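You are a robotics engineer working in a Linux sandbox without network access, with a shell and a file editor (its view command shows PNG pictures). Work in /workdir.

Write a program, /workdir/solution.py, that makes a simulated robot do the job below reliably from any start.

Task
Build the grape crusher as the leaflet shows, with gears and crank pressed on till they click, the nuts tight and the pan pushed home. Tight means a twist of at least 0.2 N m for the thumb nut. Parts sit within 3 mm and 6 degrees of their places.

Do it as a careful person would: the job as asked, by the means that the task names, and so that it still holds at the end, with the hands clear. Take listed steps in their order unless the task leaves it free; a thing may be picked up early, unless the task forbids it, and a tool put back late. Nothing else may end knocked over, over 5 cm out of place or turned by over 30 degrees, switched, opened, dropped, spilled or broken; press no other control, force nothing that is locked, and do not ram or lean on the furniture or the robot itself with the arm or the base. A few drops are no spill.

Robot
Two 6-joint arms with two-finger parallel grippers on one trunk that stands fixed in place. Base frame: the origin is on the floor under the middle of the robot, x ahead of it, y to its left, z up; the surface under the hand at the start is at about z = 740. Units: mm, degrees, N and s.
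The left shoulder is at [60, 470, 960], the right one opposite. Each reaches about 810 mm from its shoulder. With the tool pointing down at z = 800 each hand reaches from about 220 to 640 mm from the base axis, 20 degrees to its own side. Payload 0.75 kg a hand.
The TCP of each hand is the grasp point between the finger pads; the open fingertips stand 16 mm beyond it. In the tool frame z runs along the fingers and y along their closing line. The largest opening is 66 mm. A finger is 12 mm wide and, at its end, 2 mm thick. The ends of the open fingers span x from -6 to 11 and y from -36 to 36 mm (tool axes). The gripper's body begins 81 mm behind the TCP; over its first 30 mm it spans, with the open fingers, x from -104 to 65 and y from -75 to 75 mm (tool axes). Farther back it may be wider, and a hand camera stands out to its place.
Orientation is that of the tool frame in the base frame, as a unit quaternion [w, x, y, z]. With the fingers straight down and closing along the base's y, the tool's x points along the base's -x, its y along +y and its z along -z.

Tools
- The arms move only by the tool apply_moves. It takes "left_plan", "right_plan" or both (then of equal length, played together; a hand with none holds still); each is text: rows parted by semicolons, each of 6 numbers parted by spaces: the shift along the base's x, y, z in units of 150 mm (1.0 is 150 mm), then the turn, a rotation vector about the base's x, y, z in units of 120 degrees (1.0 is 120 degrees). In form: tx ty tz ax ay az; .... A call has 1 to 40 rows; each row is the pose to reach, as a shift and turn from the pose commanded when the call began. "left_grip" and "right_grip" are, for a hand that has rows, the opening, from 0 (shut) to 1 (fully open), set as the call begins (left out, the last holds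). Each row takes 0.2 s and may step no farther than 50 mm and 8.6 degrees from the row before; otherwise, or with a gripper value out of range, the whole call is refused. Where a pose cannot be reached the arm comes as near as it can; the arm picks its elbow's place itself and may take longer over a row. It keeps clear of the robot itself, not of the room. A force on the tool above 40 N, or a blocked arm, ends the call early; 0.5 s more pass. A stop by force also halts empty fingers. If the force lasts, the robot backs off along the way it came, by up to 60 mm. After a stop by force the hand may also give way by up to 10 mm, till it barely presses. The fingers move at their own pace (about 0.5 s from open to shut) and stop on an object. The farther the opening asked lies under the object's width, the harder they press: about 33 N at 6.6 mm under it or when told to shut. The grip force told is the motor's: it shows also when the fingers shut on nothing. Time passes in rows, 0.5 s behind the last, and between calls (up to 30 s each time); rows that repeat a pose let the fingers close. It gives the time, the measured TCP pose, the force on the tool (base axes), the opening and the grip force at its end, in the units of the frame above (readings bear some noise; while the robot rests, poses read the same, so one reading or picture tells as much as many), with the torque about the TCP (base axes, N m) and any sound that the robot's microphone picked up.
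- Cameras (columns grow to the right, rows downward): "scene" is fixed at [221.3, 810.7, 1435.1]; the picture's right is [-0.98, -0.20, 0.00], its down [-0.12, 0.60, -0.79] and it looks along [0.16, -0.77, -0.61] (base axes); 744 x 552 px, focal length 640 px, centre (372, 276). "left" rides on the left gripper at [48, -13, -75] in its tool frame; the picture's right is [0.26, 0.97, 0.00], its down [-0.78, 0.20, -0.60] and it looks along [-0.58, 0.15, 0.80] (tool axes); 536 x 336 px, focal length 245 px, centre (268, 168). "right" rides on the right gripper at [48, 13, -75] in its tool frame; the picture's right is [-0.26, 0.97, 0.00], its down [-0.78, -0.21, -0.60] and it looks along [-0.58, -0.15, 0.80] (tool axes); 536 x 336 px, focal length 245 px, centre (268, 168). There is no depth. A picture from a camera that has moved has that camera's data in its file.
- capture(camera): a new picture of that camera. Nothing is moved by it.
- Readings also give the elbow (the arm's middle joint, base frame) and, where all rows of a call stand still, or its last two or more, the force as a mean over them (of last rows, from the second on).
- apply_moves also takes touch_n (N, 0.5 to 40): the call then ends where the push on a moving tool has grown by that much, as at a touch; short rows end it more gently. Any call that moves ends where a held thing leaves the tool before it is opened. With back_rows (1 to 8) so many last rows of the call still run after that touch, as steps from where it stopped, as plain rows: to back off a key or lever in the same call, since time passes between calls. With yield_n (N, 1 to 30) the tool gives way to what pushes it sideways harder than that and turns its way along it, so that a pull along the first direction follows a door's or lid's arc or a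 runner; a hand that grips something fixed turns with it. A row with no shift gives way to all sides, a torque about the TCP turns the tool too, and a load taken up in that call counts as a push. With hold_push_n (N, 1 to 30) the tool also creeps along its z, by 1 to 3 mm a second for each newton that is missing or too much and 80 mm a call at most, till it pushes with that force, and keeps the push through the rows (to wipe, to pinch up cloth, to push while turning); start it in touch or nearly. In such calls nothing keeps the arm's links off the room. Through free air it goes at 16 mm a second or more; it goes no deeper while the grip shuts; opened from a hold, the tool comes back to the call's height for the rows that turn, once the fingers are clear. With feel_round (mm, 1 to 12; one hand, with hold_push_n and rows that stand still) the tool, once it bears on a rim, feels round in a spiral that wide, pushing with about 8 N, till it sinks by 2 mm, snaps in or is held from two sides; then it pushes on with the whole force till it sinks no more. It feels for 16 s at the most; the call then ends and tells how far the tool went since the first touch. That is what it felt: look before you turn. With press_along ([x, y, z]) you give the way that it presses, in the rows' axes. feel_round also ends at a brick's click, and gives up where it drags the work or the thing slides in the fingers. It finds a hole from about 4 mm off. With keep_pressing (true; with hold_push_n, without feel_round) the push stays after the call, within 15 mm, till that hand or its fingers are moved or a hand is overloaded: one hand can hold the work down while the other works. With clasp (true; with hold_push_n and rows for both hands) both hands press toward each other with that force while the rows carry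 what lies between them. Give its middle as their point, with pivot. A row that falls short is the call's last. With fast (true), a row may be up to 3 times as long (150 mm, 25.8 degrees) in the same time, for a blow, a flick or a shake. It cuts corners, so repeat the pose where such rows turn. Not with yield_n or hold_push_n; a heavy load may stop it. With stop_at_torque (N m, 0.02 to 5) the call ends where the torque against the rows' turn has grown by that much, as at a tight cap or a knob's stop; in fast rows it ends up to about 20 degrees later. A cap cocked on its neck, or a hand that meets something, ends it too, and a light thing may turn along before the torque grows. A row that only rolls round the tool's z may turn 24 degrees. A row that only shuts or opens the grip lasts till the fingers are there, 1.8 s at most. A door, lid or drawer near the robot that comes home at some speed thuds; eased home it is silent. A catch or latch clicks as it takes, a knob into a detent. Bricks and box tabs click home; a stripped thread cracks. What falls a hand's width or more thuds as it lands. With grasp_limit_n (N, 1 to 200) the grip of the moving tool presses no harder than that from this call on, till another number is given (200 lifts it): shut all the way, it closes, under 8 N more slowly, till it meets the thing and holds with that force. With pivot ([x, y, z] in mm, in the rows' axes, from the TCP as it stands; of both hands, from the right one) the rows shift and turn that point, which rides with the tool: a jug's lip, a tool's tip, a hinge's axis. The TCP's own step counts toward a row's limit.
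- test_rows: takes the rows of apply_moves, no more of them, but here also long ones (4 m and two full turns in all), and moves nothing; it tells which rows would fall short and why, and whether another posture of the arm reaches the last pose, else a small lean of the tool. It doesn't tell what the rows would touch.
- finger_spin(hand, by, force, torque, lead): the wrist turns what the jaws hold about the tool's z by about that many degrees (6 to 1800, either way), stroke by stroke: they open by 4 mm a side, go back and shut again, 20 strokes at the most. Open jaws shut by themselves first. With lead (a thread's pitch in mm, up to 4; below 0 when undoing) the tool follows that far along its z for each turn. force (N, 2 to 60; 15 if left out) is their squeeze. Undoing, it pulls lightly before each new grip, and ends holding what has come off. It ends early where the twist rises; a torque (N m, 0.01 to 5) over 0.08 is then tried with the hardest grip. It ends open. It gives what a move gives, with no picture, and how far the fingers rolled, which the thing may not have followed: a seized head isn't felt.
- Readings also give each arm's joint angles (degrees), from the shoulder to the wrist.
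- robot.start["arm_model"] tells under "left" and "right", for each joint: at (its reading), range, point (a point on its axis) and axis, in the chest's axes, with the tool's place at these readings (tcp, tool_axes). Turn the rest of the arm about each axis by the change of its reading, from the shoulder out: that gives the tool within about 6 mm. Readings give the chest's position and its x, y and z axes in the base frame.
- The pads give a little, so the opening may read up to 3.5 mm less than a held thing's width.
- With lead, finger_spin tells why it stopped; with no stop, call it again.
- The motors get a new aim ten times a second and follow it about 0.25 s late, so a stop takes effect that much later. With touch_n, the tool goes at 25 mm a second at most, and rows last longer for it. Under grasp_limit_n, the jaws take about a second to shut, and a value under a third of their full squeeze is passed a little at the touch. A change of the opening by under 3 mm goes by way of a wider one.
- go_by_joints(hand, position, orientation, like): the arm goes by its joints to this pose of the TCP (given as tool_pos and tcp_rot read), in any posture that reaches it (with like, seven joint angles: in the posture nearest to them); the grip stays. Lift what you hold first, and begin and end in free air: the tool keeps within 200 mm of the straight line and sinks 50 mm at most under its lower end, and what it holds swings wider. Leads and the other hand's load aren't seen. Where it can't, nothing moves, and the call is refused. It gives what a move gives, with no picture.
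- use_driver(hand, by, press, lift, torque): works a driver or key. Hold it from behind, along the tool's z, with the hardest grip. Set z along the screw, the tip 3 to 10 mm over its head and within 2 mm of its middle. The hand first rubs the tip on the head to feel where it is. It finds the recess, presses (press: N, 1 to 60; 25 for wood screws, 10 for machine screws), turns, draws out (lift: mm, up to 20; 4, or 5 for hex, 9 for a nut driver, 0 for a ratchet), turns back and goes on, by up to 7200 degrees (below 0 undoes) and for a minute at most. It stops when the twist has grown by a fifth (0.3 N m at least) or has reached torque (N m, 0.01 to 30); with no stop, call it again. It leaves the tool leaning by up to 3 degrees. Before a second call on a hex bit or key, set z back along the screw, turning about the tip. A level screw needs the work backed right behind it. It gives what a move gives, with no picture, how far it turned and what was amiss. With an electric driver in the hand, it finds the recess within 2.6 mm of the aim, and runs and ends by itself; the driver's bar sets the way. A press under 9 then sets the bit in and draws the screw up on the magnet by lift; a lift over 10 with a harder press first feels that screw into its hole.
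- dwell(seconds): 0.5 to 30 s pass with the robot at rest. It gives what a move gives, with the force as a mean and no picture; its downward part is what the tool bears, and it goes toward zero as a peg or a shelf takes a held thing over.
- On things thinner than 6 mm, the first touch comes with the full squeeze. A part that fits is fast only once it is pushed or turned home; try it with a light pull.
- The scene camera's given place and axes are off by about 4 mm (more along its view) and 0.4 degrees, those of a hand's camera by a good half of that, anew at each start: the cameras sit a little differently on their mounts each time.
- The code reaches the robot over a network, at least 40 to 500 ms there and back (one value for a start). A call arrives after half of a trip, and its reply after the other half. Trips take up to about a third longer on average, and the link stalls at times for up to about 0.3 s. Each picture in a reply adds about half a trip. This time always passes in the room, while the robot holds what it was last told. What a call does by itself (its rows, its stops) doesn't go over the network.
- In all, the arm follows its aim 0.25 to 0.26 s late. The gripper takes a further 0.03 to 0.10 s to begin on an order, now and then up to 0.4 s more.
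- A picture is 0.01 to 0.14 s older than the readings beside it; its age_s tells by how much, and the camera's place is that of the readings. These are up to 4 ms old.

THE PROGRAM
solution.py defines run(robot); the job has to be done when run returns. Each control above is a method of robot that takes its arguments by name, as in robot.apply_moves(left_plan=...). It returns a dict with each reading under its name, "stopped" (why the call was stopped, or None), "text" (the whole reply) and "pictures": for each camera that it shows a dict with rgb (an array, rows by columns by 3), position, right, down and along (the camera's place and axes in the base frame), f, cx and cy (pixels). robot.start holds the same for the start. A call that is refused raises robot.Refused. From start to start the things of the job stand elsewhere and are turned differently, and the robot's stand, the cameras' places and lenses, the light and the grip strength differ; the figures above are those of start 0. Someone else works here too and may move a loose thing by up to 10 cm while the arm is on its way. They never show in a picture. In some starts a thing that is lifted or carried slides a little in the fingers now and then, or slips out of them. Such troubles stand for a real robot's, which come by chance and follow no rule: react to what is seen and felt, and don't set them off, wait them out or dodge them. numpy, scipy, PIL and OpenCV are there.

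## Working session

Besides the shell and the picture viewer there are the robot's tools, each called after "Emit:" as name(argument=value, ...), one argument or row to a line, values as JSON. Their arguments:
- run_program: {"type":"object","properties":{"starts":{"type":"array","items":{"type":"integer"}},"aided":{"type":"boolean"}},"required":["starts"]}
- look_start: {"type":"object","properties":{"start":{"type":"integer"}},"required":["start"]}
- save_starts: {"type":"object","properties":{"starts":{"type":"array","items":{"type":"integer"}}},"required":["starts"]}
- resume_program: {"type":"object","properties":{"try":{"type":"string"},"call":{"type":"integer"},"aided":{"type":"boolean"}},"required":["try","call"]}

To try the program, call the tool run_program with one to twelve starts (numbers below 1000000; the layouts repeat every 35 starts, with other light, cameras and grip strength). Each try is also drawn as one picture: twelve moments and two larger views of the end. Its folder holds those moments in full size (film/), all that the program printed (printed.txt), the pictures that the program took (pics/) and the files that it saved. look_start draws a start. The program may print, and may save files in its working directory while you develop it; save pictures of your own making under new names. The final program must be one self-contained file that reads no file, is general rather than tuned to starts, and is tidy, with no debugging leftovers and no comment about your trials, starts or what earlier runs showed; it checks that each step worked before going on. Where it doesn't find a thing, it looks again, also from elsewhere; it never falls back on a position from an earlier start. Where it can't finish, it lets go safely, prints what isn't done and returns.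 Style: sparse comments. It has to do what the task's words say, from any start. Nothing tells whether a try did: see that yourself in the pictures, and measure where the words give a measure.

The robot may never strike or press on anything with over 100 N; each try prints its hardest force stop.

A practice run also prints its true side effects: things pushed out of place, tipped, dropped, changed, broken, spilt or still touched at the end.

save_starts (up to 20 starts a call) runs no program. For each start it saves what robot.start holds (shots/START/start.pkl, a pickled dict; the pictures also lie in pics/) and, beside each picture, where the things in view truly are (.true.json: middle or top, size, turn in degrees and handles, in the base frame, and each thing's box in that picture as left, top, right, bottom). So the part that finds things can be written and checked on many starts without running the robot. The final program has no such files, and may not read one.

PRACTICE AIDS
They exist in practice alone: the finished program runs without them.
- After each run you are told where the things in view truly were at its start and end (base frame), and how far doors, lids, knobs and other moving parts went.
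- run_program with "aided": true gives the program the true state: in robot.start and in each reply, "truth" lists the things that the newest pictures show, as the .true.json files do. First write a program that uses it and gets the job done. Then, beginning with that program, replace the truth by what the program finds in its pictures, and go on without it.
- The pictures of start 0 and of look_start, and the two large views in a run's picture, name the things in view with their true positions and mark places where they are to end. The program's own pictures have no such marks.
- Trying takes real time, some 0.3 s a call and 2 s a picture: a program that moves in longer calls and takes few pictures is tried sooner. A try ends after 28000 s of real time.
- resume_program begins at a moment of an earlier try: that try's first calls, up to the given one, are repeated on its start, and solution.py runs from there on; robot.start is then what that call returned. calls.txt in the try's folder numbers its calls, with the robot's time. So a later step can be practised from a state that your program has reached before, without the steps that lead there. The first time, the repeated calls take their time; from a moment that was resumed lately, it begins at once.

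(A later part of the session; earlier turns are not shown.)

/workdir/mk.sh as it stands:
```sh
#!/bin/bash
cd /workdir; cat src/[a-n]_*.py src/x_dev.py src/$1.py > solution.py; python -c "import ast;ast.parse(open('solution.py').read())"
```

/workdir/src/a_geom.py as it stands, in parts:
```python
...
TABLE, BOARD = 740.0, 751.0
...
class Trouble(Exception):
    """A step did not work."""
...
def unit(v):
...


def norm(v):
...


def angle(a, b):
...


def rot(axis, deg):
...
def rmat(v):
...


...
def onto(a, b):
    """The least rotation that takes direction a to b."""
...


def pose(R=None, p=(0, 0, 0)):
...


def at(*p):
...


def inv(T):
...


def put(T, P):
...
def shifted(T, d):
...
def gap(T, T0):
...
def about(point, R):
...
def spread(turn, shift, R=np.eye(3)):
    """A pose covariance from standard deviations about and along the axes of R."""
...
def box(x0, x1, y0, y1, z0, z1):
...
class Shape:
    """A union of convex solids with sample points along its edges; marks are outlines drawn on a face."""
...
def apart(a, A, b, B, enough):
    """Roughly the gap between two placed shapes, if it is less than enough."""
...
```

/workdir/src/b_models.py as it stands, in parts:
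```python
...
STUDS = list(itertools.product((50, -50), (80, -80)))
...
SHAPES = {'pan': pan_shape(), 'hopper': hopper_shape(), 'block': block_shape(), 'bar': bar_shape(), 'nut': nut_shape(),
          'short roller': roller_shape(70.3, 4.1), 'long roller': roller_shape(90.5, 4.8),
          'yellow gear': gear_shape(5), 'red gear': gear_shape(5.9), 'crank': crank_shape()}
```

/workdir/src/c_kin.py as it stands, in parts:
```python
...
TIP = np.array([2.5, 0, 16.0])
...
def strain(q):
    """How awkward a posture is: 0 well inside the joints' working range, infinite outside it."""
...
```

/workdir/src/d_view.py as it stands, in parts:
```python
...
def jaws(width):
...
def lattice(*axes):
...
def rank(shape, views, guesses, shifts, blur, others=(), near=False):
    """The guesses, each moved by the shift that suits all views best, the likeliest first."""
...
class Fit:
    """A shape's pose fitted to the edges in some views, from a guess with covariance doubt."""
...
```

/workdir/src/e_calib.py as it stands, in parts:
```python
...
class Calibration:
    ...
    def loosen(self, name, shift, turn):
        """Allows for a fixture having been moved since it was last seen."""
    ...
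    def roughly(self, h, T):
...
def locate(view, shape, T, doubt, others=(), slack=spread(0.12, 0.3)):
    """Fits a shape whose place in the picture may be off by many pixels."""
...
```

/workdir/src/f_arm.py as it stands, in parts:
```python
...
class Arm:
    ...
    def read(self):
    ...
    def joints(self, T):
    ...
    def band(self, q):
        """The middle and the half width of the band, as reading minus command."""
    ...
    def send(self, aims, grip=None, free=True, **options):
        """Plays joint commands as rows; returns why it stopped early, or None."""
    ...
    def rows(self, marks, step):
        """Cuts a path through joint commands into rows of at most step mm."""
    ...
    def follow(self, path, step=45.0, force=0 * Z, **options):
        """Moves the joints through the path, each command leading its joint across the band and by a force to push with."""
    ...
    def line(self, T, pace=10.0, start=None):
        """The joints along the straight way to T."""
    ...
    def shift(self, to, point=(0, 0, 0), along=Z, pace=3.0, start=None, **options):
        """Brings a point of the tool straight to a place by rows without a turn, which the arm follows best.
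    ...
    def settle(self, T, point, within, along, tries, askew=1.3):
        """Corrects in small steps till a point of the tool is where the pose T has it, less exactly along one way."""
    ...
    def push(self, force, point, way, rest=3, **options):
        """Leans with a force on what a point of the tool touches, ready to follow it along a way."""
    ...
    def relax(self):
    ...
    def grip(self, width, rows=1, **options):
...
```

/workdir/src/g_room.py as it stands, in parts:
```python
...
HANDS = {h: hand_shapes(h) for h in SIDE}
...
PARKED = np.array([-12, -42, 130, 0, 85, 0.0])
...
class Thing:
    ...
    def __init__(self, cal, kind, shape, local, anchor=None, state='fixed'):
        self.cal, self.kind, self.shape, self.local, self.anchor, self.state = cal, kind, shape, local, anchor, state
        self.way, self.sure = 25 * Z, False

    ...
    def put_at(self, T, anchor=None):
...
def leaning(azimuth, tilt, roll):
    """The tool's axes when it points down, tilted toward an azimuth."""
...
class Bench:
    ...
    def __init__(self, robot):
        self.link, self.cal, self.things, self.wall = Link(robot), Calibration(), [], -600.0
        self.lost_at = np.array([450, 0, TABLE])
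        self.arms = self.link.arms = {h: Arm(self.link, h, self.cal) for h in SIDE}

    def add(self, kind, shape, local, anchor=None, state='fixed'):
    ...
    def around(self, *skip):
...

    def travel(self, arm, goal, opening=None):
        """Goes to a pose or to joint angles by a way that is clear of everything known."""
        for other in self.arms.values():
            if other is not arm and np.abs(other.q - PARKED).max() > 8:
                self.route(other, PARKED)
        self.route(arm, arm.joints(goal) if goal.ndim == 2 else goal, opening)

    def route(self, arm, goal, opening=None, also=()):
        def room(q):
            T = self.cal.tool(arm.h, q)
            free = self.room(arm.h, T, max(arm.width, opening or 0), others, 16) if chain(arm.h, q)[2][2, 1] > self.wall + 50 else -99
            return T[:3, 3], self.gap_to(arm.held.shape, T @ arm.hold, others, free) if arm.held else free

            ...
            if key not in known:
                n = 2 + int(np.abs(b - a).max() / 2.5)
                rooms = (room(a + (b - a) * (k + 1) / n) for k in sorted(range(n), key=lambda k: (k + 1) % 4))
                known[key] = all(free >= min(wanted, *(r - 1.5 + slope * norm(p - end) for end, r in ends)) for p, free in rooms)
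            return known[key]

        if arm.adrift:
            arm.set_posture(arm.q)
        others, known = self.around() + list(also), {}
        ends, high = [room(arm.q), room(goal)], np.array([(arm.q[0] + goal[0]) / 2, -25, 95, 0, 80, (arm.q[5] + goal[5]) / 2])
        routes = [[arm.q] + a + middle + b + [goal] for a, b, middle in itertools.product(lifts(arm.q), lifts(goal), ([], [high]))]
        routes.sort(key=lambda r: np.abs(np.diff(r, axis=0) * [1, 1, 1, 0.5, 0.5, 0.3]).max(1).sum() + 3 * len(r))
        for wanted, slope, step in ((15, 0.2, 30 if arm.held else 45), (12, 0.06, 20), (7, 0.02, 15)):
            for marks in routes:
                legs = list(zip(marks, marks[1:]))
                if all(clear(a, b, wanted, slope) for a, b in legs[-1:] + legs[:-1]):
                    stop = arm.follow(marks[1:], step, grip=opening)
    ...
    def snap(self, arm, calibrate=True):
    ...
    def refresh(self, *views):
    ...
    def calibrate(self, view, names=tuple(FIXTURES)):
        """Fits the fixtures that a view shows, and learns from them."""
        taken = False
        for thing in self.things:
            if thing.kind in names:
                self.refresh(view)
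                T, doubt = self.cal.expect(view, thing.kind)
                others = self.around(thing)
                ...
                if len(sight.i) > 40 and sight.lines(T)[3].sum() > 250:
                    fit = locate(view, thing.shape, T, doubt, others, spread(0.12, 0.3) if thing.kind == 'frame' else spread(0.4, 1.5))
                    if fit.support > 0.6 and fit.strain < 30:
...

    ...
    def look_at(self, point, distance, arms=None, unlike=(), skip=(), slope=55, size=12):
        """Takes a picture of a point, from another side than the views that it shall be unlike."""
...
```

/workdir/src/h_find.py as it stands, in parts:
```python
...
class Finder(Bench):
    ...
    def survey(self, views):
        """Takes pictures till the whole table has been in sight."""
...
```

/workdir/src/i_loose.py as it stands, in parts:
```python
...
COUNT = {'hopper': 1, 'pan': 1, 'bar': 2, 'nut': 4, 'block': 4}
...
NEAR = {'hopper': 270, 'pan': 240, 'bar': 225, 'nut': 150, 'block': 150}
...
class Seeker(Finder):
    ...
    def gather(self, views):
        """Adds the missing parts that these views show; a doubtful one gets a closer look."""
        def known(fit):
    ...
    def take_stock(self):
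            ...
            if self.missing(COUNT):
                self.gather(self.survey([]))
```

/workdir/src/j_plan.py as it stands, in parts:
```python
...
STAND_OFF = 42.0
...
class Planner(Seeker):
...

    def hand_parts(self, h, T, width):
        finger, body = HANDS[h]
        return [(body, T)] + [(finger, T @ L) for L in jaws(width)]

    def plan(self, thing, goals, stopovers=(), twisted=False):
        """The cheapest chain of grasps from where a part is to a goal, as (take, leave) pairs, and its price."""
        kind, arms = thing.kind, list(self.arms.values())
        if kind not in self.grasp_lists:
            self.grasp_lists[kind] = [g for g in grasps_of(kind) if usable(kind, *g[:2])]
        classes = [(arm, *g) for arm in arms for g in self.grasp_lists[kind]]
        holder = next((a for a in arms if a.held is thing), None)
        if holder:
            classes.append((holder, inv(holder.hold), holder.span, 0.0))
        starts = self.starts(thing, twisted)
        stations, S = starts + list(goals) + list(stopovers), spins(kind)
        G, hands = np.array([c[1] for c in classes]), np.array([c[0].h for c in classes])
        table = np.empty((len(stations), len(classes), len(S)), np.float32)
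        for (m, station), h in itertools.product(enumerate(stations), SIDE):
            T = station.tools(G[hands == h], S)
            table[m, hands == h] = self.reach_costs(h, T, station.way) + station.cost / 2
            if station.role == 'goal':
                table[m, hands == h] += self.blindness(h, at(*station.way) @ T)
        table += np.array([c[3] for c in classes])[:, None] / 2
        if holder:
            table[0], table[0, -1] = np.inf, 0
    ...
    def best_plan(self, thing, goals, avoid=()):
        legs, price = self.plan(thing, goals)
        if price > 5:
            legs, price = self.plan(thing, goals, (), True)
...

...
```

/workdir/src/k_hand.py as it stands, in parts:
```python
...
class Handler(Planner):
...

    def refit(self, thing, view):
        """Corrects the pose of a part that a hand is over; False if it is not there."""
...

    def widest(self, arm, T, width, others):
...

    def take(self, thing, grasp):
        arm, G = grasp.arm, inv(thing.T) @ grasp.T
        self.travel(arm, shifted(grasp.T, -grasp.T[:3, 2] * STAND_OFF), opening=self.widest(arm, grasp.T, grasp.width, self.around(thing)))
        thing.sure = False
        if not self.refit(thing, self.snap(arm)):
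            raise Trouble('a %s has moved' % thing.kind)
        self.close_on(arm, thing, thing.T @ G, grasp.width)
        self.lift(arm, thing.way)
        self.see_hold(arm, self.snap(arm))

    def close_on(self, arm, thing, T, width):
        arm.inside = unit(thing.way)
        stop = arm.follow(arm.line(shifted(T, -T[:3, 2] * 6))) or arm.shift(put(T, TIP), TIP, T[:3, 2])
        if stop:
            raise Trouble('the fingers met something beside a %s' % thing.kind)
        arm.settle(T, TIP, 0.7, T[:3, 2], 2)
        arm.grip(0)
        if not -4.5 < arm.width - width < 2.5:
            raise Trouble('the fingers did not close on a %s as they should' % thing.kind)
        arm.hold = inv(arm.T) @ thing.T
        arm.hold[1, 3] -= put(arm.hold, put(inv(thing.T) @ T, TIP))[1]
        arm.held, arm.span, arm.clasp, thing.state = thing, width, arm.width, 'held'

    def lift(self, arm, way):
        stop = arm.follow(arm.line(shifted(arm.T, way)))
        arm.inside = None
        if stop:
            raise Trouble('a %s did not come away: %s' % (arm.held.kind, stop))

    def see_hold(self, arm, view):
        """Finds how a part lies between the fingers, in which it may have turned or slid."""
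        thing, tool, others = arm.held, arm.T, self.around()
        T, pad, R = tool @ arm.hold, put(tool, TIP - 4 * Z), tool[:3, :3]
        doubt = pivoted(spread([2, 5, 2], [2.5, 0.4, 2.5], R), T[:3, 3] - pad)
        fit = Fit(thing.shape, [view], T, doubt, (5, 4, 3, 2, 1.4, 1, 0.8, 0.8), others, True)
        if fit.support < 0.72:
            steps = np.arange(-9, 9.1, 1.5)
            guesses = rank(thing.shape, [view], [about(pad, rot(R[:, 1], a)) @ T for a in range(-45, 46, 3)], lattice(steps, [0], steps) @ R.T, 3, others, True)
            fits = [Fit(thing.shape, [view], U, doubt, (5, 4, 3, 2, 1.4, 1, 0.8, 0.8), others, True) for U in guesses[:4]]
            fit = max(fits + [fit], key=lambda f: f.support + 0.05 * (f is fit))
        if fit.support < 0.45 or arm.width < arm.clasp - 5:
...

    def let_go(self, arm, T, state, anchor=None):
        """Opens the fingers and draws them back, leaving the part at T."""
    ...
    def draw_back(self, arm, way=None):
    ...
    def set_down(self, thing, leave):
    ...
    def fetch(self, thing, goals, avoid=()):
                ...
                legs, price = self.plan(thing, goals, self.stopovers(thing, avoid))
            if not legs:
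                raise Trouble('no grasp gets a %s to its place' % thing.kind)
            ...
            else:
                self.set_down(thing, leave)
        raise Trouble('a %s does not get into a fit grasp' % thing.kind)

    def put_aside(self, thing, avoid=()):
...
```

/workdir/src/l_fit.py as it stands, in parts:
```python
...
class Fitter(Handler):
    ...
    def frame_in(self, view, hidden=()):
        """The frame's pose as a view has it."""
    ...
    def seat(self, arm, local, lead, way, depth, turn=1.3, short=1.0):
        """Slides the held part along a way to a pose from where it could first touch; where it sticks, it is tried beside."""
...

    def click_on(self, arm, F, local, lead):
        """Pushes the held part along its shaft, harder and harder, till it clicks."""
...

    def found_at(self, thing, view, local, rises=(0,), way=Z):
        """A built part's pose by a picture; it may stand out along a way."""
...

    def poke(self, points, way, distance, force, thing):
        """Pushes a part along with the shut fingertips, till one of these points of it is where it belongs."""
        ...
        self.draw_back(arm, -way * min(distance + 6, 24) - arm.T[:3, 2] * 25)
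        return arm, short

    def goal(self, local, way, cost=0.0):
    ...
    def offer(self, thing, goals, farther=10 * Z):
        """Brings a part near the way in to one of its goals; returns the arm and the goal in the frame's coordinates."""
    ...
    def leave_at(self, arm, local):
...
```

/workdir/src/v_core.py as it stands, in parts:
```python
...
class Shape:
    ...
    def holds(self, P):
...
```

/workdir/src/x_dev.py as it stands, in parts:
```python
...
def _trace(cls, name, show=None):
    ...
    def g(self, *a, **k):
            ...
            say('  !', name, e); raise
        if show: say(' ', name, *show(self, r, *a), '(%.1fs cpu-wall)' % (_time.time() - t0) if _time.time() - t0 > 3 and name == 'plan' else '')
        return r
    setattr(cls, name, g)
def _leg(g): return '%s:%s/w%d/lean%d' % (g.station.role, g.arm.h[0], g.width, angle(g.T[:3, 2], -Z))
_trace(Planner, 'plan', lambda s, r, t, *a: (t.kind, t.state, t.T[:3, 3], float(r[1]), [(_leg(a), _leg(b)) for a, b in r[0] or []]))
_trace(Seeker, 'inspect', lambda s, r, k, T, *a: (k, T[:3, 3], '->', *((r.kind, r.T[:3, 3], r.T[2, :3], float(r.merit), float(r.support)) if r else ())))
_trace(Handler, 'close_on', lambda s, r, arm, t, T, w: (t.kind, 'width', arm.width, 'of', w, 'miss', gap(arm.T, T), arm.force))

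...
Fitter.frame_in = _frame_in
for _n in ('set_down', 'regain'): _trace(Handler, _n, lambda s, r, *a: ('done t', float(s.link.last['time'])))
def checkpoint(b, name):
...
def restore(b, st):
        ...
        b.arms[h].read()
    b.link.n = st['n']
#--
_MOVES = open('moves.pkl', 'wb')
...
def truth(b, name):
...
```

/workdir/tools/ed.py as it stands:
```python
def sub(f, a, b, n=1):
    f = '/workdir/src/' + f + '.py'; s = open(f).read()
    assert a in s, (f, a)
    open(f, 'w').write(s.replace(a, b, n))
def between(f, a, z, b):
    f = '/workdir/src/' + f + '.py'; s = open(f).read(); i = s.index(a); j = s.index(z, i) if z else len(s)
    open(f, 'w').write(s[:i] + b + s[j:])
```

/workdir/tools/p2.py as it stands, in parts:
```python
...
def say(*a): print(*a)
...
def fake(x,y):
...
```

```bash
cd /workdir; cat src/t11.py; grep -v "^  view\|    cal " runs/027_start14/log.txt | cut -c1-170 | awk 'NR<=8 || NR%9==0' | head -24;  grep -v "^  view\|    cal " runs/027_start14/log.txt | cut -c1-170 | tail -12
```

```text
def run(robot):
    b = resumed(robot)
    arm = b.arms['right']
    F = b.frame.T
    nut = arm.held
    stud = put(F, [-50, -80, 142])
    def place(az, z):
        R = leaning(az, 0, 0)
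        return pose(R, stud + Z * (z + 2.5 - 4) - R @ TIP)
    z = 0
    lo, hi = -175 - 280, -175
    for k in range(12):
        if k:
            arm.follow([arm.joints(place(a, z)) for a in np.linspace(lo, hi, 28)], grip=36)
            arm.settle(place(hi, z), TIP, 0.8, Z, 2)
            arm.grip(0)
        w = arm.width
        p0 = put(inv(F) @ arm.T, TIP)
        if w < 20: break
        if k == 0:
            T0 = arm.T
            path = [arm.joints(about(stud, rot(Z, -a)) @ T0) for a in np.linspace(0, 280, 29)[1:]]
        else:
            path = [arm.joints(place(a, z)) for a in np.linspace(hi, lo, 29)[1:]]
        stop = arm.follow(path, free=False, force=-Z * (7 if k < 3 else 0))
        e, Fo, M = arm.aim - arm.q, arm.force, arm.torque
        p = put(inv(F) @ arm.T, TIP)
        arm.relax()
        arm.grip(36); arm.held = None; nut.state = 'built'; nut.put_at(at(*stud), 'frame')
        v = b.snap(arm, False)
        t = truth(b, 'nut')
        say(k, 'w', w, 'e', e, 'F', Fo, 'M', M, 'tip', p0, p, t, stop)
        if not t or norm(np.array(t[0][0]) - stud) > 25 or stop: break
        z = t[0][0][2] - 882
        if abs(e[5]) > 2.5: break
0 w 23.30 e [ 0.18 -0.91 -0.05  0.08  0.35  0.21] F [-1.1 -1.   1.9] M [ 0.09 -0.2   0.03] tip [-50.85 -80.02 138.3 ] [-50.98 -80.44 136.56] [([478.0, -80.0, 881.0], 16.0
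1 w 24.20 e [ 0.05 -0.83 -0.72  0.01  0.96  0.44] F [6.3 3.8 3. ] M [ 0.03 -0.07  0.07] tip [-50.13 -80.13 138.93] [-50.75 -79.46 136.98] [([478.0, -80.0, 880.0], 108.0, 
2 w 24.20 e [ 0.11 -1.08  0.2  -0.06  0.2   0.39] F [3.  2.7 2.3] M [ 0.16 -0.2   0.07] tip [-50.21 -80.   136.93] [-50.51 -79.21 134.89] [([478.0, -80.0, 880.0], -162.0,
3 w 23.40 e [ 0.04 -1.76 -0.29 -0.24  0.26  0.64] F [-4.5 -4.8 -8.1] M [ 0.16 -0.18  0.09] tip [-48.06 -79.96 141.64] [-50.61 -77.44 140.56] [([478.0, -80.0, 879.0], -72.
4 w 23.90 e [ 0.09 -2.26 -0.31 -0.17  0.18  0.48] F [ 4.4  3.8 -4.7] M [0.02 0.02 0.06] tip [-49.87 -79.93 136.87] [-50.86 -78.84 136.26] [([478.0, -80.0, 878.0], 17.0, 0
5 w 23.20 e [ 0.06 -2.5  -0.17 -0.03 -0.1   0.31] F [ 3.9  3.5 -2.6] M [ 0.18 -0.14  0.1 ] tip [-50.97 -80.26 135.67] [-50.9  -80.14 134.83] [([478.0, -80.0, 877.0], 107.
6 w 23.40 e [ 0.25 -2.45 -0.02 -0.05 -0.3   0.53] F [1.4 0.4 1.4] M [ 0.15 -0.22  0.07] tip [-51.49 -80.29 134.82] [-50.9  -80.83 133.94] [([478.0, -80.0, 877.0], -163.0,
7 w 24.20 e [-0.05 -2.02 -0.68 -0.02  0.67  1.07] F [ 8.8  8.3 -0.4] M [-0.07  0.03  0.51] tip [-50.54 -80.06 135.69] [-50.54 -77.82 134.94] [([478.0, -80.0, 876.0], -63.
  STOP apply_moves stopped in row 17 (right hand): the held thing left the tool; the commanded pose is now the measured one
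0 w 23.30 e [ 0.18 -0.91 -0.05  0.08  0.35  0.21] F [-1.1 -1.   1.9] M [ 0.09 -0.2   0.03] tip [-50.85 -80.02 138.3 ] [-50.98 -80.44 136.56] [([478.0, -80.0, 881.0], 16.0
1 w 24.20 e [ 0.05 -0.83 -0.72  0.01  0.96  0.44] F [6.3 3.8 3. ] M [ 0.03 -0.07  0.07] tip [-50.13 -80.13 138.93] [-50.75 -79.46 136.98] [([478.0, -80.0, 880.0], 108.0, 
2 w 24.20 e [ 0.11 -1.08  0.2  -0.06  0.2   0.39] F [3.  2.7 2.3] M [ 0.16 -0.2   0.07] tip [-50.21 -80.   136.93] [-50.51 -79.21 134.89] [([478.0, -80.0, 880.0], -162.0,
3 w 23.40 e [ 0.04 -1.76 -0.29 -0.24  0.26  0.64] F [-4.5 -4.8 -8.1] M [ 0.16 -0.18  0.09] tip [-48.06 -79.96 141.64] [-50.61 -77.44 140.56] [([478.0, -80.0, 879.0], -72.
4 w 23.90 e [ 0.09 -2.26 -0.31 -0.17  0.18  0.48] F [ 4.4  3.8 -4.7] M [0.02 0.02 0.06] tip [-49.87 -79.93 136.87] [-50.86 -78.84 136.26] [([478.0, -80.0, 878.0], 17.0, 0
5 w 23.20 e [ 0.06 -2.5  -0.17 -0.03 -0.1   0.31] F [ 3.9  3.5 -2.6] M [ 0.18 -0.14  0.1 ] tip [-50.97 -80.26 135.67] [-50.9  -80.14 134.83] [([478.0, -80.0, 877.0], 107.
6 w 23.40 e [ 0.25 -2.45 -0.02 -0.05 -0.3   0.53] F [1.4 0.4 1.4] M [ 0.15 -0.22  0.07] tip [-51.49 -80.29 134.82] [-50.9  -80.83 133.94] [([478.0, -80.0, 877.0], -163.0,
7 w 24.20 e [-0.05 -2.02 -0.68 -0.02  0.67  1.07] F [ 8.8  8.3 -0.4] M [-0.07  0.03  0.51] tip [-50.54 -80.06 135.69] [-50.54 -77.82 134.94] [([478.0, -80.0, 876.0], -63.
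  STOP apply_moves stopped in row 17 (right hand): the held thing left the tool; the commanded pose is now the measured one
8 w 23.10 e [0. 0. 0. 0. 0. 0.] F [2.1 2.4 0.5] M [-0.01  0.06 -0.03] tip [-48.68 -80.12 135.5 ] [-39.24 -97.4  134.6 ] [([478.0, -80.0, 876.0], -59.0, 0)] stopped in row
```

```bash
cd /workdir; python - <<'E'
exec(open('/workdir/tools/ed.py').read())
# --- routes know the other hand
between('g_room', "    def travel(self", "        def room(q):", '''    def hand_parts(self, h, T, width):
        finger, body = HANDS[h]
        return [(body, T)] + [(finger, T @ L) for L in jaws(width)]

    def park(self, arm):
        if np.abs(arm.q - PARKED).max() > 8:
            self.route(arm, PARKED)

    def travel(self, arm, goal, opening=None):
        """Parks the other arm, then goes to a pose."""
        self.park(self.other(arm))
        self.route(arm, arm.joints(goal), opening)

    def other(self, arm):
        return next(a for a in self.arms.values() if a is not arm)

    def in_way_of(self, arm):
        """The other hand and what it holds."""
        mate = self.other(arm)
        return self.hand_parts(mate.h, mate.T, mate.width) + ([(mate.held.shape, mate.T @ mate.hold)] if mate.held else [])

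    def route(self, arm, goal, opening=None):
        """Goes to joint angles by a way that is clear of everything known."""
''')
sub('g_room', "self.around() + list(also), {}", "self.around() + self.in_way_of(arm), {}")
between('j_plan', "    def hand_parts(", "    def plan(", "")
between('g_room', "                    fit = locate(view, thing.shape, T, doubt, others, spread(0.12", "        self.refresh(view)\n        return taken", '''                    slack = spread(0.12, 0.3) if thing.kind == 'frame' else spread(0.4, 1.5)
                    fit = locate(view, thing.shape, T, doubt, others, slack)
                    if not (fit.support > 0.6 and fit.strain < 30) and self.stocked and fit.size > 900:
                        wide = locate(view, thing.shape, T, doubt + spread([0, 0, 3], [15, 15, 0]), others, slack)
                        if wide.support > max(0.72, fit.support + 0.1 * (fit.strain < 30)) and wide.strain < 20:
                            self.cal.loosen(thing.kind, 15, 3)
                            fit = wide
                    if fit.support > 0.6 and fit.strain < 30:
                        self.cal.add(view, thing.kind, fit)
                        taken = True
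''')
sub('g_room', "        self.lost_at = np.array([450, 0, TABLE])\n", "        self.lost_at, self.stocked = np.array([450, 0, TABLE]), False\n")
sub('i_loose', '''                self.gather(self.survey([]))
''', '''                self.gather(self.survey([]))
        self.leaflet.put_at(self.leaflet.T)
        self.stocked = True
''')
# --- taking and handing over
between('k_hand', "    def take(self", "    def lift(", '''    def take(self, thing, grasp):
        arm, G, twist = grasp.arm, inv(grasp.part) @ grasp.T, inv(thing.T) @ grasp.part
        self.travel(arm, shifted(grasp.T, -grasp.T[:3, 2] * STAND_OFF), self.widest(arm, grasp.T, grasp.width + grasp.spare - 7, self.around(thing)))
        thing.sure = False
        if not self.refit(thing, self.snap(arm)):
            raise Trouble('a %s has moved' % thing.kind)
        self.close_on(arm, thing, thing.T @ twist, G, grasp.width)
        self.lift(arm, thing.way)
        self.see_hold(arm, self.snap(arm))

    def close_on(self, arm, thing, part, G, width):
        T, arm.inside = part @ G, unit(thing.way)
        stop = arm.follow(arm.line(shifted(T, -T[:3, 2] * 6))) or arm.shift(put(T, TIP), TIP, T[:3, 2])
        if stop:
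            raise Trouble('the fingers met something beside a %s' % thing.kind)
        arm.settle(T, TIP, 0.7, T[:3, 2], 2)
        arm.grip(0)
        if not -4.5 < arm.width - width < 2.5:
            raise Trouble('the fingers did not close on a %s as they should' % thing.kind)
        arm.hold = inv(arm.T) @ part
        arm.hold[1, 3] -= put(arm.hold, put(G, TIP))[1]
        arm.held, arm.span, arm.clasp, thing.state = thing, width, arm.width, 'held'

    def hand_over(self, thing, give, take):
        giver, taker, G = give.arm, take.arm, inv(give.part) @ take.T
        self.travel(giver, give.T)
        self.see_hold(giver, self.snap(giver))
        part = giver.T @ giver.hold
        self.route(taker, taker.joints(part @ G @ at(0, 0, -STAND_OFF)), take.width + 28)
        view, hand = self.snap(taker, False), self.hand_parts(giver.h, giver.T, giver.width)
        fit = locate(view, thing.shape, part, spread(1.2, 2.5), hand)
        say('    pass', float(fit.support), int(fit.size), gap(fit.T, part))
        self.close_on(taker, thing, fit.T if fit.support > 0.5 and fit.strain < 25 else part, G, take.width)
        giver.grip(giver.span + 22)
        giver.held = taker.inside = None
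        self.draw_back(giver)
        self.see_hold(taker, self.snap(taker))

''')
between('k_hand', "            legs, price = self.plan(thing, goals)\n", "            if not legs:", "            legs, _ = self.best_plan(thing, goals, avoid)\n")
sub('k_hand', '''            else:
                self.set_down(thing, leave)
''', '''            elif leave.station.role == 'air':
                self.hand_over(thing, leave, legs[1][0])
            else:
                self.set_down(thing, leave)
''')
sub('k_hand', "        if fit.support < 0.72:\n", "        if fit.support < 0.7:\n")
sub('k_hand', "f.support + 0.05 * (f is fit))", "f.support + 0.08 * (f is fit))")
sub('x_dev', "lambda s, r, arm, t, T, w: (t.kind, 'width', arm.width, 'of', w, 'miss', gap(arm.T, T), arm.force))", "lambda s, r, arm, t, P, G, w: (t.kind, 'width', arm.width, 'of', w, 'miss', gap(arm.T, P @ G)[3:]))")
sub('x_dev', "    b.link.n = st['n']\n", "    b.link.n, b.stocked = st['n'], True\n")
sub('x_dev', "def _leg(g): return '%s:%s/w%d/lean%d' % (g.station.role, g.arm.h[0], g.width, angle(g.T[:3, 2], -Z))", "def _leg(g): return '%s:%s/w%d/l%d' % (g.station.role, g.arm.h[0], g.width, angle(g.T[:3, 2], -Z)) + '/tw%d' % norm(g.station.twist) * bool(g.station.twist.any())")
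sub('x_dev', "_trace(Planner, 'plan', lambda", "_trace(Planner, 'best_plan', lambda")
sub('x_dev', "and name == 'plan'", "and name == 'best_plan'")
sub('x_dev', "('set_down', 'regain')", "('set_down', 'regain', 'hand_over')")

# --- checking
between('l_fit', "    def found_at(", "    def poke(", '''    def found_at(self, thing, views, home, way, span, tilts=(0,)):
        """A part's pose in the frame by some pictures, if it is near its place or up to span along the way out of it."""
        F, others = self.frame_in(views[-1], [(thing.shape, thing.T)]), self.around(thing)
        turns = [rmat(onto(Z, way) @ t) for t in lattice(tilts, tilts, [0])]
        guesses = [F @ pose(R @ home[:3, :3], home[:3, 3] + way * d) for d in np.arange(0, span + 1, 2) for R in turns]
        guesses = rank(thing.shape, views, guesses, np.zeros((1, 3)), 2, others)[:3] + [F @ home]
        fit = max((Fit(thing.shape, views, T, spread(2, 1.0), others=others) for T in guesses), key=lambda f: f.support)
        say('    found', thing.kind, float(fit.support), int(fit.size), gap(inv(F) @ fit.T, home))
        return inv(F) @ fit.T if fit.support > 0.5 else None

    def in_place(self, thing, view, home, way, span, within=2.0):
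        """Whether a part is seen in its place. A doubtful sight is checked from elsewhere; a part that is gone counts as lost."""
        def near(local):
            return local is not None and norm(gap(local, home)[3:]) < within and norm(gap(local, home)[:3]) < (5 if thing.shape.radius < 40 else 3)

        found, views = self.found_at(thing, [view], home, way, span), []
        while not near(found) and len(views) < 2:
            point = put(self.frame.T @ home, thing.shape.mid) + self.frame.T[:3, :3] @ way * 8
            views.append(self.look_at(point, NEAR.get(thing.kind, 200), None, views + [view], [thing], 50 if way[2] else 35))
            self.refresh(*views)
            found = self.found_at(thing, views, home, way, span, (0, -7, 7, -16, 16) if len(views) > 1 else (0,))
        if found is None:
            self.lose(thing, thing.T)
        thing.local, thing.state = found, 'built' if near(found) else 'loose'
        thing.way, thing.sure = self.frame.T[:3, :3] @ way * max(span + 6 - gap(found, home)[3:] @ way, 8), True
        return near(found)

''')
sub('k_hand', '''            arm.held = None
            self.things.remove(thing)
            self.lost_at = tool[:3, 3]
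            raise Trouble('a %s is not in the hand' % thing.kind)
''', '''            arm.held = None
            self.lose(thing, tool)
''')
sub('k_hand', "    def refit(self", '''    def lose(self, thing, where):
        self.things.remove(thing)
        self.lost_at = where[:3, 3]
        raise Trouble('a %s has gone astray' % thing.kind)

    def refit(self''')

open('/workdir/src/m_build.py', 'w').write('''

# ---------------------------------------------------------------- screwing

def round_nut(centre, azimuth, tilt, roll):
    R = leaning(azimuth, tilt, roll)
    return pose(R, centre + 2.5 * Z + 4 * R[:, 2] - R @ TIP)


class Screwer(Fitter):
    """Turns a nut down its stud in strokes of the whole hand about the stud."""

    def stroke(self, nut):
        """The arm, the azimuths, the tilt and the roll of the best clockwise stroke round a nut."""
        centre, others, options = put(self.frame.T, [*nut.local[:2, 3], 135]), self.around(nut), []
        azimuths = np.arange(360, -360, -6)
        for arm, tilt, roll in itertools.product(self.arms.values(), range(0, 49, 8), (0, 180)):
            T = np.array([round_nut(centre, a, tilt, roll) for a in azimuths[:60]])
            q, high = (self.cal.roughly(arm.h, at(0, 0, z) @ T) for z in (0, 10))
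            cost = np.maximum(strain(q), strain(high)) + 2 * np.maximum(1 - (q[:, 4] - 10) / 30, 0) ** 2
            room = np.array([self.room(arm.h, U, 38, others, 6) if c < 1.3 else 0 for U, c in zip(T, cost)])
            q, cost, room = np.tile(q, (2, 1)), np.tile(cost, 2), np.tile(room, 2)
            for first in range(60):
                last = first
                while last - first < 34 and room[last] > 2 and room[last + 1] > 2 and np.abs(q[last + 1] - q[last]).max() < 16:
                    last += 1
                    seconds = 4 + (last - first) * 0.3
                    price = seconds / (last - first) + 0.3 * cost[first:last + 1].max() + 0.05 * (6 - room[first:last + 1].min())
                    options.append((price, arm, azimuths[first:last + 1], tilt, roll))
        for _, arm, turns, tilt, roll in sorted(options, key=lambda o: o[0]):
            T = round_nut(centre + 8 * Z, turns[len(turns) // 2], tilt, roll)
            if np.isfinite(strain(self.cal.roughly(arm.h, T @ at(0, 0, -STAND_OFF)))) and self.room(arm.h, T @ at(0, 0, -20), 38, others) > 2:
                return arm, turns, tilt, roll
        raise Trouble('no hand can turn a nut')

    def screw(self, nut):
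        """Turns a nut till it takes a twist well over what is asked."""
        arm, azimuths, tilt, roll = self.stroke(nut)
        say('    stroke', arm.h, azimuths[0], azimuths[-1], tilt, roll)
        middle, place, turned, tight = len(azimuths) // 2, nut.local[:3, 3].copy(), 0, False

        def tool(azimuth):
            return round_nut(put(F, place), azimuth, tilt, roll)

        def arc(*turns):
            return [arm.joints(tool(a)) for a in turns]

        def azimuth_now():
            return min(np.linspace(azimuths[0], azimuths[-1], 200), key=lambda a: -np.trace(leaning(a, tilt, roll).T @ arm.T[:3, :3]))

        F = self.frame.T
        self.travel(arm, tool(azimuths[middle]) @ at(0, 0, -STAND_OFF), 38)
        F, arm.inside, now = self.frame_in(self.snap(arm)), Z, azimuths[middle]
        arm.follow(arm.line(tool(now)))
        for n in itertools.count():
            if arm.follow(arc(now, *azimuths[azimuths > now][::-1])):
                raise Trouble('the fingers met something beside a nut')
            if n % max(1, 40 // len(azimuths)) == 0:
                view = self.snap(arm, False)
                F, found = self.frame_in(view, [(nut.shape, nut.T)]), self.found_at(nut, [view], at(*place[:2], 133), Z, 12)
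                place[2] = place[2] if found is None else np.clip(found[2, 3], 133, 146)
                nut.local = at(*place)
            arm.settle(tool(azimuths[0]), TIP, 1.6, Z, 2, 9)
            arm.grip(0)
            if not 21 < arm.width < 28:
                raise Trouble('the fingers did not close on a nut as they should')
            press = -Z * (7 if place[2] > 139 else 2)
            stop = arm.follow(arc(*azimuths[1:]), force=press, free=False, stop_at_torque=0.25)
            now = azimuth_now()
            say('    turn', n, float(place[2]), 'w', arm.width, 'to', float(now), 'tip', put(inv(F) @ arm.T, TIP) - place, arm.force, arm.torque, (stop or '')[:60], truth(self, 'nut'))
            if stop or arm.torque[2] > 0.25:
                arm.send(arm.rows([arm.joints(about(put(F, place), rot(Z, -5)) @ arm.T) - arm.band(arm.q)[0]], 2) + [], free=False)
                arm.grip(0, 3)
                tight = arm.torque[2] > 0.32 and place[2] < 139.5
                say('    test', arm.force, arm.torque, arm.width, tight)
            turned += azimuths[0] - now
            arm.relax()
            arm.grip(38)
            if tight or turned > 14 * 360 or n > 120:
                break
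        if abs(now - azimuths[middle]) > 12:
            arm.follow(arc(*np.linspace(now, azimuths[middle], 2 + int(abs(now - azimuths[middle]) / 6))))
        self.draw_back(arm)
        say('    screwed', tight, float(turned))
        if not tight:
            raise Trouble('a nut does not get tight')
        return self.snap(arm)


# ---------------------------------------------------------------- the leaflet's steps

class Builder(Screwer):
    def pick(self, kind, goals):
        """The part of a kind that is easiest to get to its goal; one that is held or already at the frame comes first."""
        things = [t for t in self.things if t.kind == kind and t.state != 'built']
        things = [t for t in things if t.state == 'held' or t.anchor == 'frame'] or things
        if not things:
            raise Trouble('a %s is not found' % kind)
        if len(things) > 1:
            things.sort(key=lambda t: min(self.plan(t, goals)[1], 12) + norm(t.T[:3, 3] - goals[0].T[:3, 3]) / 300 + 4 * t.failures)
        things[0].failures += 1
        return things[0]

    def clear_way(self, zone, *kept):
        """Moves the loose parts out of a box in front of the frame."""
        zone = Shape([zone], 30), self.frame.T
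        for thing in self.things:
            if thing.state != 'fixed' and thing.kind in COUNT and thing not in kept and (thing.state == 'held' or apart(thing.shape, thing.T, *zone, 1) < 1):
                self.put_aside(thing, [zone])

    def press_home(self, thing, view, home, way, span, points):
        """Checks a part that has been let go, and pushes it on while it stands out."""
        for force in (4, 7, None):
            if self.in_place(thing, view, home, way, span):
                return
            off = gap(thing.local, home)
            if not force or off[3:] @ way < 1.5 or norm(off[:3]) > 12:
                raise Trouble('a %s does not sit right' % thing.kind)
            view = self.snap(self.poke(points, -way, off[3:] @ way + 2, force, thing))

    def put_pan(self):
        pan, home, handle = self.pick('pan', []), at(-6, 0, 30.6), [[-79.6, 0, 31]]
        if pan.anchor != 'frame' or pan.state == 'held':
            if pan.state != 'held':
                self.clear_way(box(-205, -56, -62, 62, 0, 80), pan)
            arm, local = self.offer(pan, [self.goal(pose(rot(Y, 2), [-60, 0, 33.5]), -54 * X)], 16 * Z - 6 * X)
            self.seat(arm, local, 50 * X, X, 46, short=4)
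            arm.shift(arm.T[:3, 3] - 3 * Z, free=False)
            self.let_go(arm, self.frame.T @ at(-60, 0, 30.6), 'loose', 'frame')
        view = self.snap(self.poke(handle, X, -6 - pan.local[0, 3], 4, pan))
        pan.local = home
        self.press_home(pan, view, home, -X, 56, handle)

    def put_block(self, x, y):
        home = at(x, y, 95.3)
        goals = [self.goal(home, 34 * Z), self.goal(shifted(home, 23.5 * Z), 12 * Z, 3)]
        block = self.pick('block', goals)
        arm, local = self.offer(block, goals)
        self.seat(arm, local, -8 * Z, -Z, 123.3 - local[2, 3], short=1.5)
        home = pose(local[:3, :3], home[:3, 3])
        points = [[x + dx, y + dy, 94.4] for dx in (-2, -5, -7.5) for dy in (0, 2.5, -2.5)]
        self.press_home(block, self.leave_at(arm, home), home, Z, 28, points)

    def put_roller(self, kind, y):
        roller = self.pick(kind, [])
        arm, local = self.offer(roller, [self.goal(at(0, y, 99.5 + d), (38 - d) * Z, d / 5) for d in (0, 3, 6, 9, 12)], 6 * Z)
        self.seat(arm, local, np.zeros(3), -Z, 130 - local[2, 3], short=2)
        home = pose(local[:3, :3], [0, y, 99.5])
        self.press_home(roller, self.leave_at(arm, home), home, Z, 30, [[0, y, 119]])

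    def put_bar(self, x):
        goals = [self.goal(pose(rot(Y, -r), [x, 0, 114.5 + r / 8]), 34 * Z, r / 2) for r in (0, 4, 8)]
        bar = self.pick('bar', goals)
        arm, local = self.offer(bar, goals)
        self.seat(arm, local, np.zeros(3), -Z, 27, turn=0.45, short=1.5)
        home = pose(rot(Z, 0 if local[0, 0] > 0 else 180), [x, 0, 114.5])
        self.press_home(bar, self.leave_at(arm, home), home, Z, 30, [[x, y, 123.5] for y in (0, 15, -15)])

    def press_on(self, thing, goals, lead, depth):
        """Slides a gear or the crank on its shaft and presses till it clicks."""
        arm, local = self.offer(thing, goals, -8 * X)
        clicks = self.link.clicks
        F = self.seat(arm, local, lead * X, X, depth, short=4)
        for force in (5, 8, 11):
            if self.link.clicks == clicks:
                arm.push(force * (F[:3, 0] - 0.25 * Z), put(arm.hold, lead * X), F[:3, 0])
                say('    push', force, gap(inv(F) @ arm.T @ arm.hold, local), arm.force, self.link.clicks - clicks)
        arm.relax()
        self.cal.loosen('frame', 2, 1)
        if self.link.clicks == clicks:
            raise Trouble('the %s does not click' % thing.kind)
        view = self.leave_at(arm, local)
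        found = self.found_at(thing, [view], local, -X, depth)
        thing.local = local if found is None else found

    def put_gear(self, kind, y):
        mate = [t.local for t in self.things if t.kind.endswith('gear') and t.state == 'built']
        phases = [15 - math.degrees(math.atan2(mate[0][2, 1], mate[0][1, 1]))] if mate else range(0, 30, 6)
        depth = 10 if y > 0 else 30.2
        self.press_on(self.pick(kind, []), [self.goal(pose(rot(X, a), [-65.7, y, 99.5]), -(depth + 7) * X) for a in phases], 5, depth)

    def put_hopper(self):
        hopper = self.pick('hopper', [])
        arm, local = self.offer(hopper, [self.goal(at(0, 0, 123.5), 26 * Z)])
        self.seat(arm, local, np.zeros(3), -Z, 18.5, turn=0.45, short=1.5)
        self.press_home(hopper, self.leave_at(arm, local), local, Z, 20, [[0, y, 125.2] for y in (65, -65)])

    def put_nut(self, x, y):
        nut = next((t for t in self.things if t.kind == 'nut' and t.state == 'built' and norm(t.local[:2, 3] - [x, y]) < 9), None)
        if not nut:
            goals = [self.goal(at(x, y, 142.5), 16 * Z)]
            nut = self.pick('nut', goals)
            arm, local = self.offer(nut, goals)
            self.seat(arm, local, -8 * Z, -Z, 7.5, short=2)
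            self.leave_at(arm, at(x, y, 142))
        view = self.screw(nut)
        self.found_at(nut, [view], at(x, y, 133), Z, 12)

    def put_crank(self):
        goals = [self.goal(pose(rot(X, a), [-80.3, -21, 99.5]), -27 * X, (a / 60) ** 2) for a in range(-48, 49, 12)]
        self.press_on(self.pick('crank', []), goals, 9, 19.4)

    def steps(self):
        return ([('pan', self.put_pan)]
                + [('block%d' % n, lambda p=p: self.put_block(*p)) for n, p in enumerate(itertools.product((50, -50), (21, -21)))]
                + [('short', lambda: self.put_roller('short roller', 21)), ('long', lambda: self.put_roller('long roller', -21))]
                + [('bar0', lambda: self.put_bar(50)), ('bar1', lambda: self.put_bar(-50))]
                + [('yellow', lambda: self.put_gear('yellow gear', 21)), ('red', lambda: self.put_gear('red gear', -21))]
                + [('hopper', self.put_hopper)] + [('nut%d' % n, lambda p=p: self.put_nut(*p)) for n, p in enumerate(STUDS)] + [('crank', self.put_crank)])
''')
between('l_fit', "    def click_on(", "    def found_at(", "")
sub('l_fit', "        return arm, short\n", "        return arm\n")
sub('g_room', "self.way, self.sure = 25 * Z, False", "self.way, self.sure, self.failures = 25 * Z, False, 0")
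E
./mk.sh t8; cat > tools/p5.py <<'E'
exec(open('/workdir/tools/p2.py').read().split("if __name__")[0])
for x,y in ((480,-150),(480,55),(530,-50),(532,50),(579,-55),(576,-97)):
    b=fake(x,y); out=[]
    for k,p in (('hopper',(0,0,123.5)),('bar',(50,0,114.5)),('bar',(-50,0,114.5)),('yellow gear',(-65.7,21,99.5)),('red gear',(-65.7,-21,99.5))): b.add(k,SHAPES[k],at(*p),'frame','built')
    for s in STUDS:
        n=b.add('nut',SHAPES['nut'],at(*s,142),'frame','built'); t0=time.time()
        try:
            arm,az,tilt,roll=b.stroke(n); out.append('%s %d..%d t%d r%d (%.0fs)'%(arm.h[0],az[0],az[-1],tilt,roll,time.time()-t0))
        except Trouble as e: out.append(str(e))
    print(x,y,' | '.join(out))
E
python tools/p5.py
```

```text
480 -150 r 90..54 t24 r0 (0s) | r 150..54 t16 r180 (1s) | r 138..66 t0 r0 (1s) | r 126..30 t16 r0 (1s)
480 55 l 324..246 t24 r0 (0s) | r 96..24 t40 r0 (0s) | l 342..216 t24 r0 (1s) | r 126..30 t16 r0 (1s)
530 -50 l 336..282 t40 r0 (0s) | r 90..30 t32 r0 (0s) | l 348..252 t32 r0 (0s) | r 138..24 t24 r0 (1s)
532 50 l 330..270 t32 r0 (0s) | r 72..18 t40 r0 (0s) | l 336..222 t24 r0 (1s) | r 108..12 t32 r0 (0s)
579 -55 l 342..300 t48 r0 (0s) | r 78..24 t40 r0 (0s) | l 348..276 t32 r0 (0s) | r 114..18 t24 r0 (0s)
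576 -97 l 330..312 t48 r0 (0s) | r 78..24 t32 r0 (0s) | l 354..276 t40 r0 (0s) | r 126..30 t16 r0 (1s)
```

```bash
cd /workdir; python - <<'E'
exec(open('/workdir/tools/ed.py').read())
sub('m_build', "range(0, 49, 8), (0, 180)", "range(0, 65, 8), (0, 180)")
sub('m_build', "if c < 1.3 else 0", "if c < 2 else 0")
sub('m_build', "n > 120", "n > 300")
E
python tools/p5.py; ./mk.sh t8
```

```text
480 -150 r 90..54 t24 r0 (0s) | r 150..54 t16 r180 (1s) | r 138..66 t0 r0 (1s) | r 126..30 t16 r0 (1s)
480 55 l 324..246 t24 r0 (1s) | r 96..24 t40 r0 (0s) | l 342..216 t24 r0 (1s) | r 126..30 t16 r0 (1s)
530 -50 l 336..282 t40 r0 (0s) | r 90..30 t32 r0 (0s) | l 348..252 t32 r0 (1s) | r 138..24 t24 r0 (1s)
532 50 l 330..270 t32 r0 (0s) | r 72..18 t40 r0 (0s) | l 336..222 t24 r0 (1s) | r 108..12 t32 r0 (1s)
579 -55 l 342..300 t48 r0 (0s) | r 78..24 t40 r0 (0s) | l 348..276 t32 r0 (0s) | r 114..18 t24 r0 (1s)
576 -97 l 330..306 t48 r0 (0s) | r 78..24 t32 r0 (0s) | l 354..276 t40 r0 (0s) | r 126..30 t16 r0 (1s)
```

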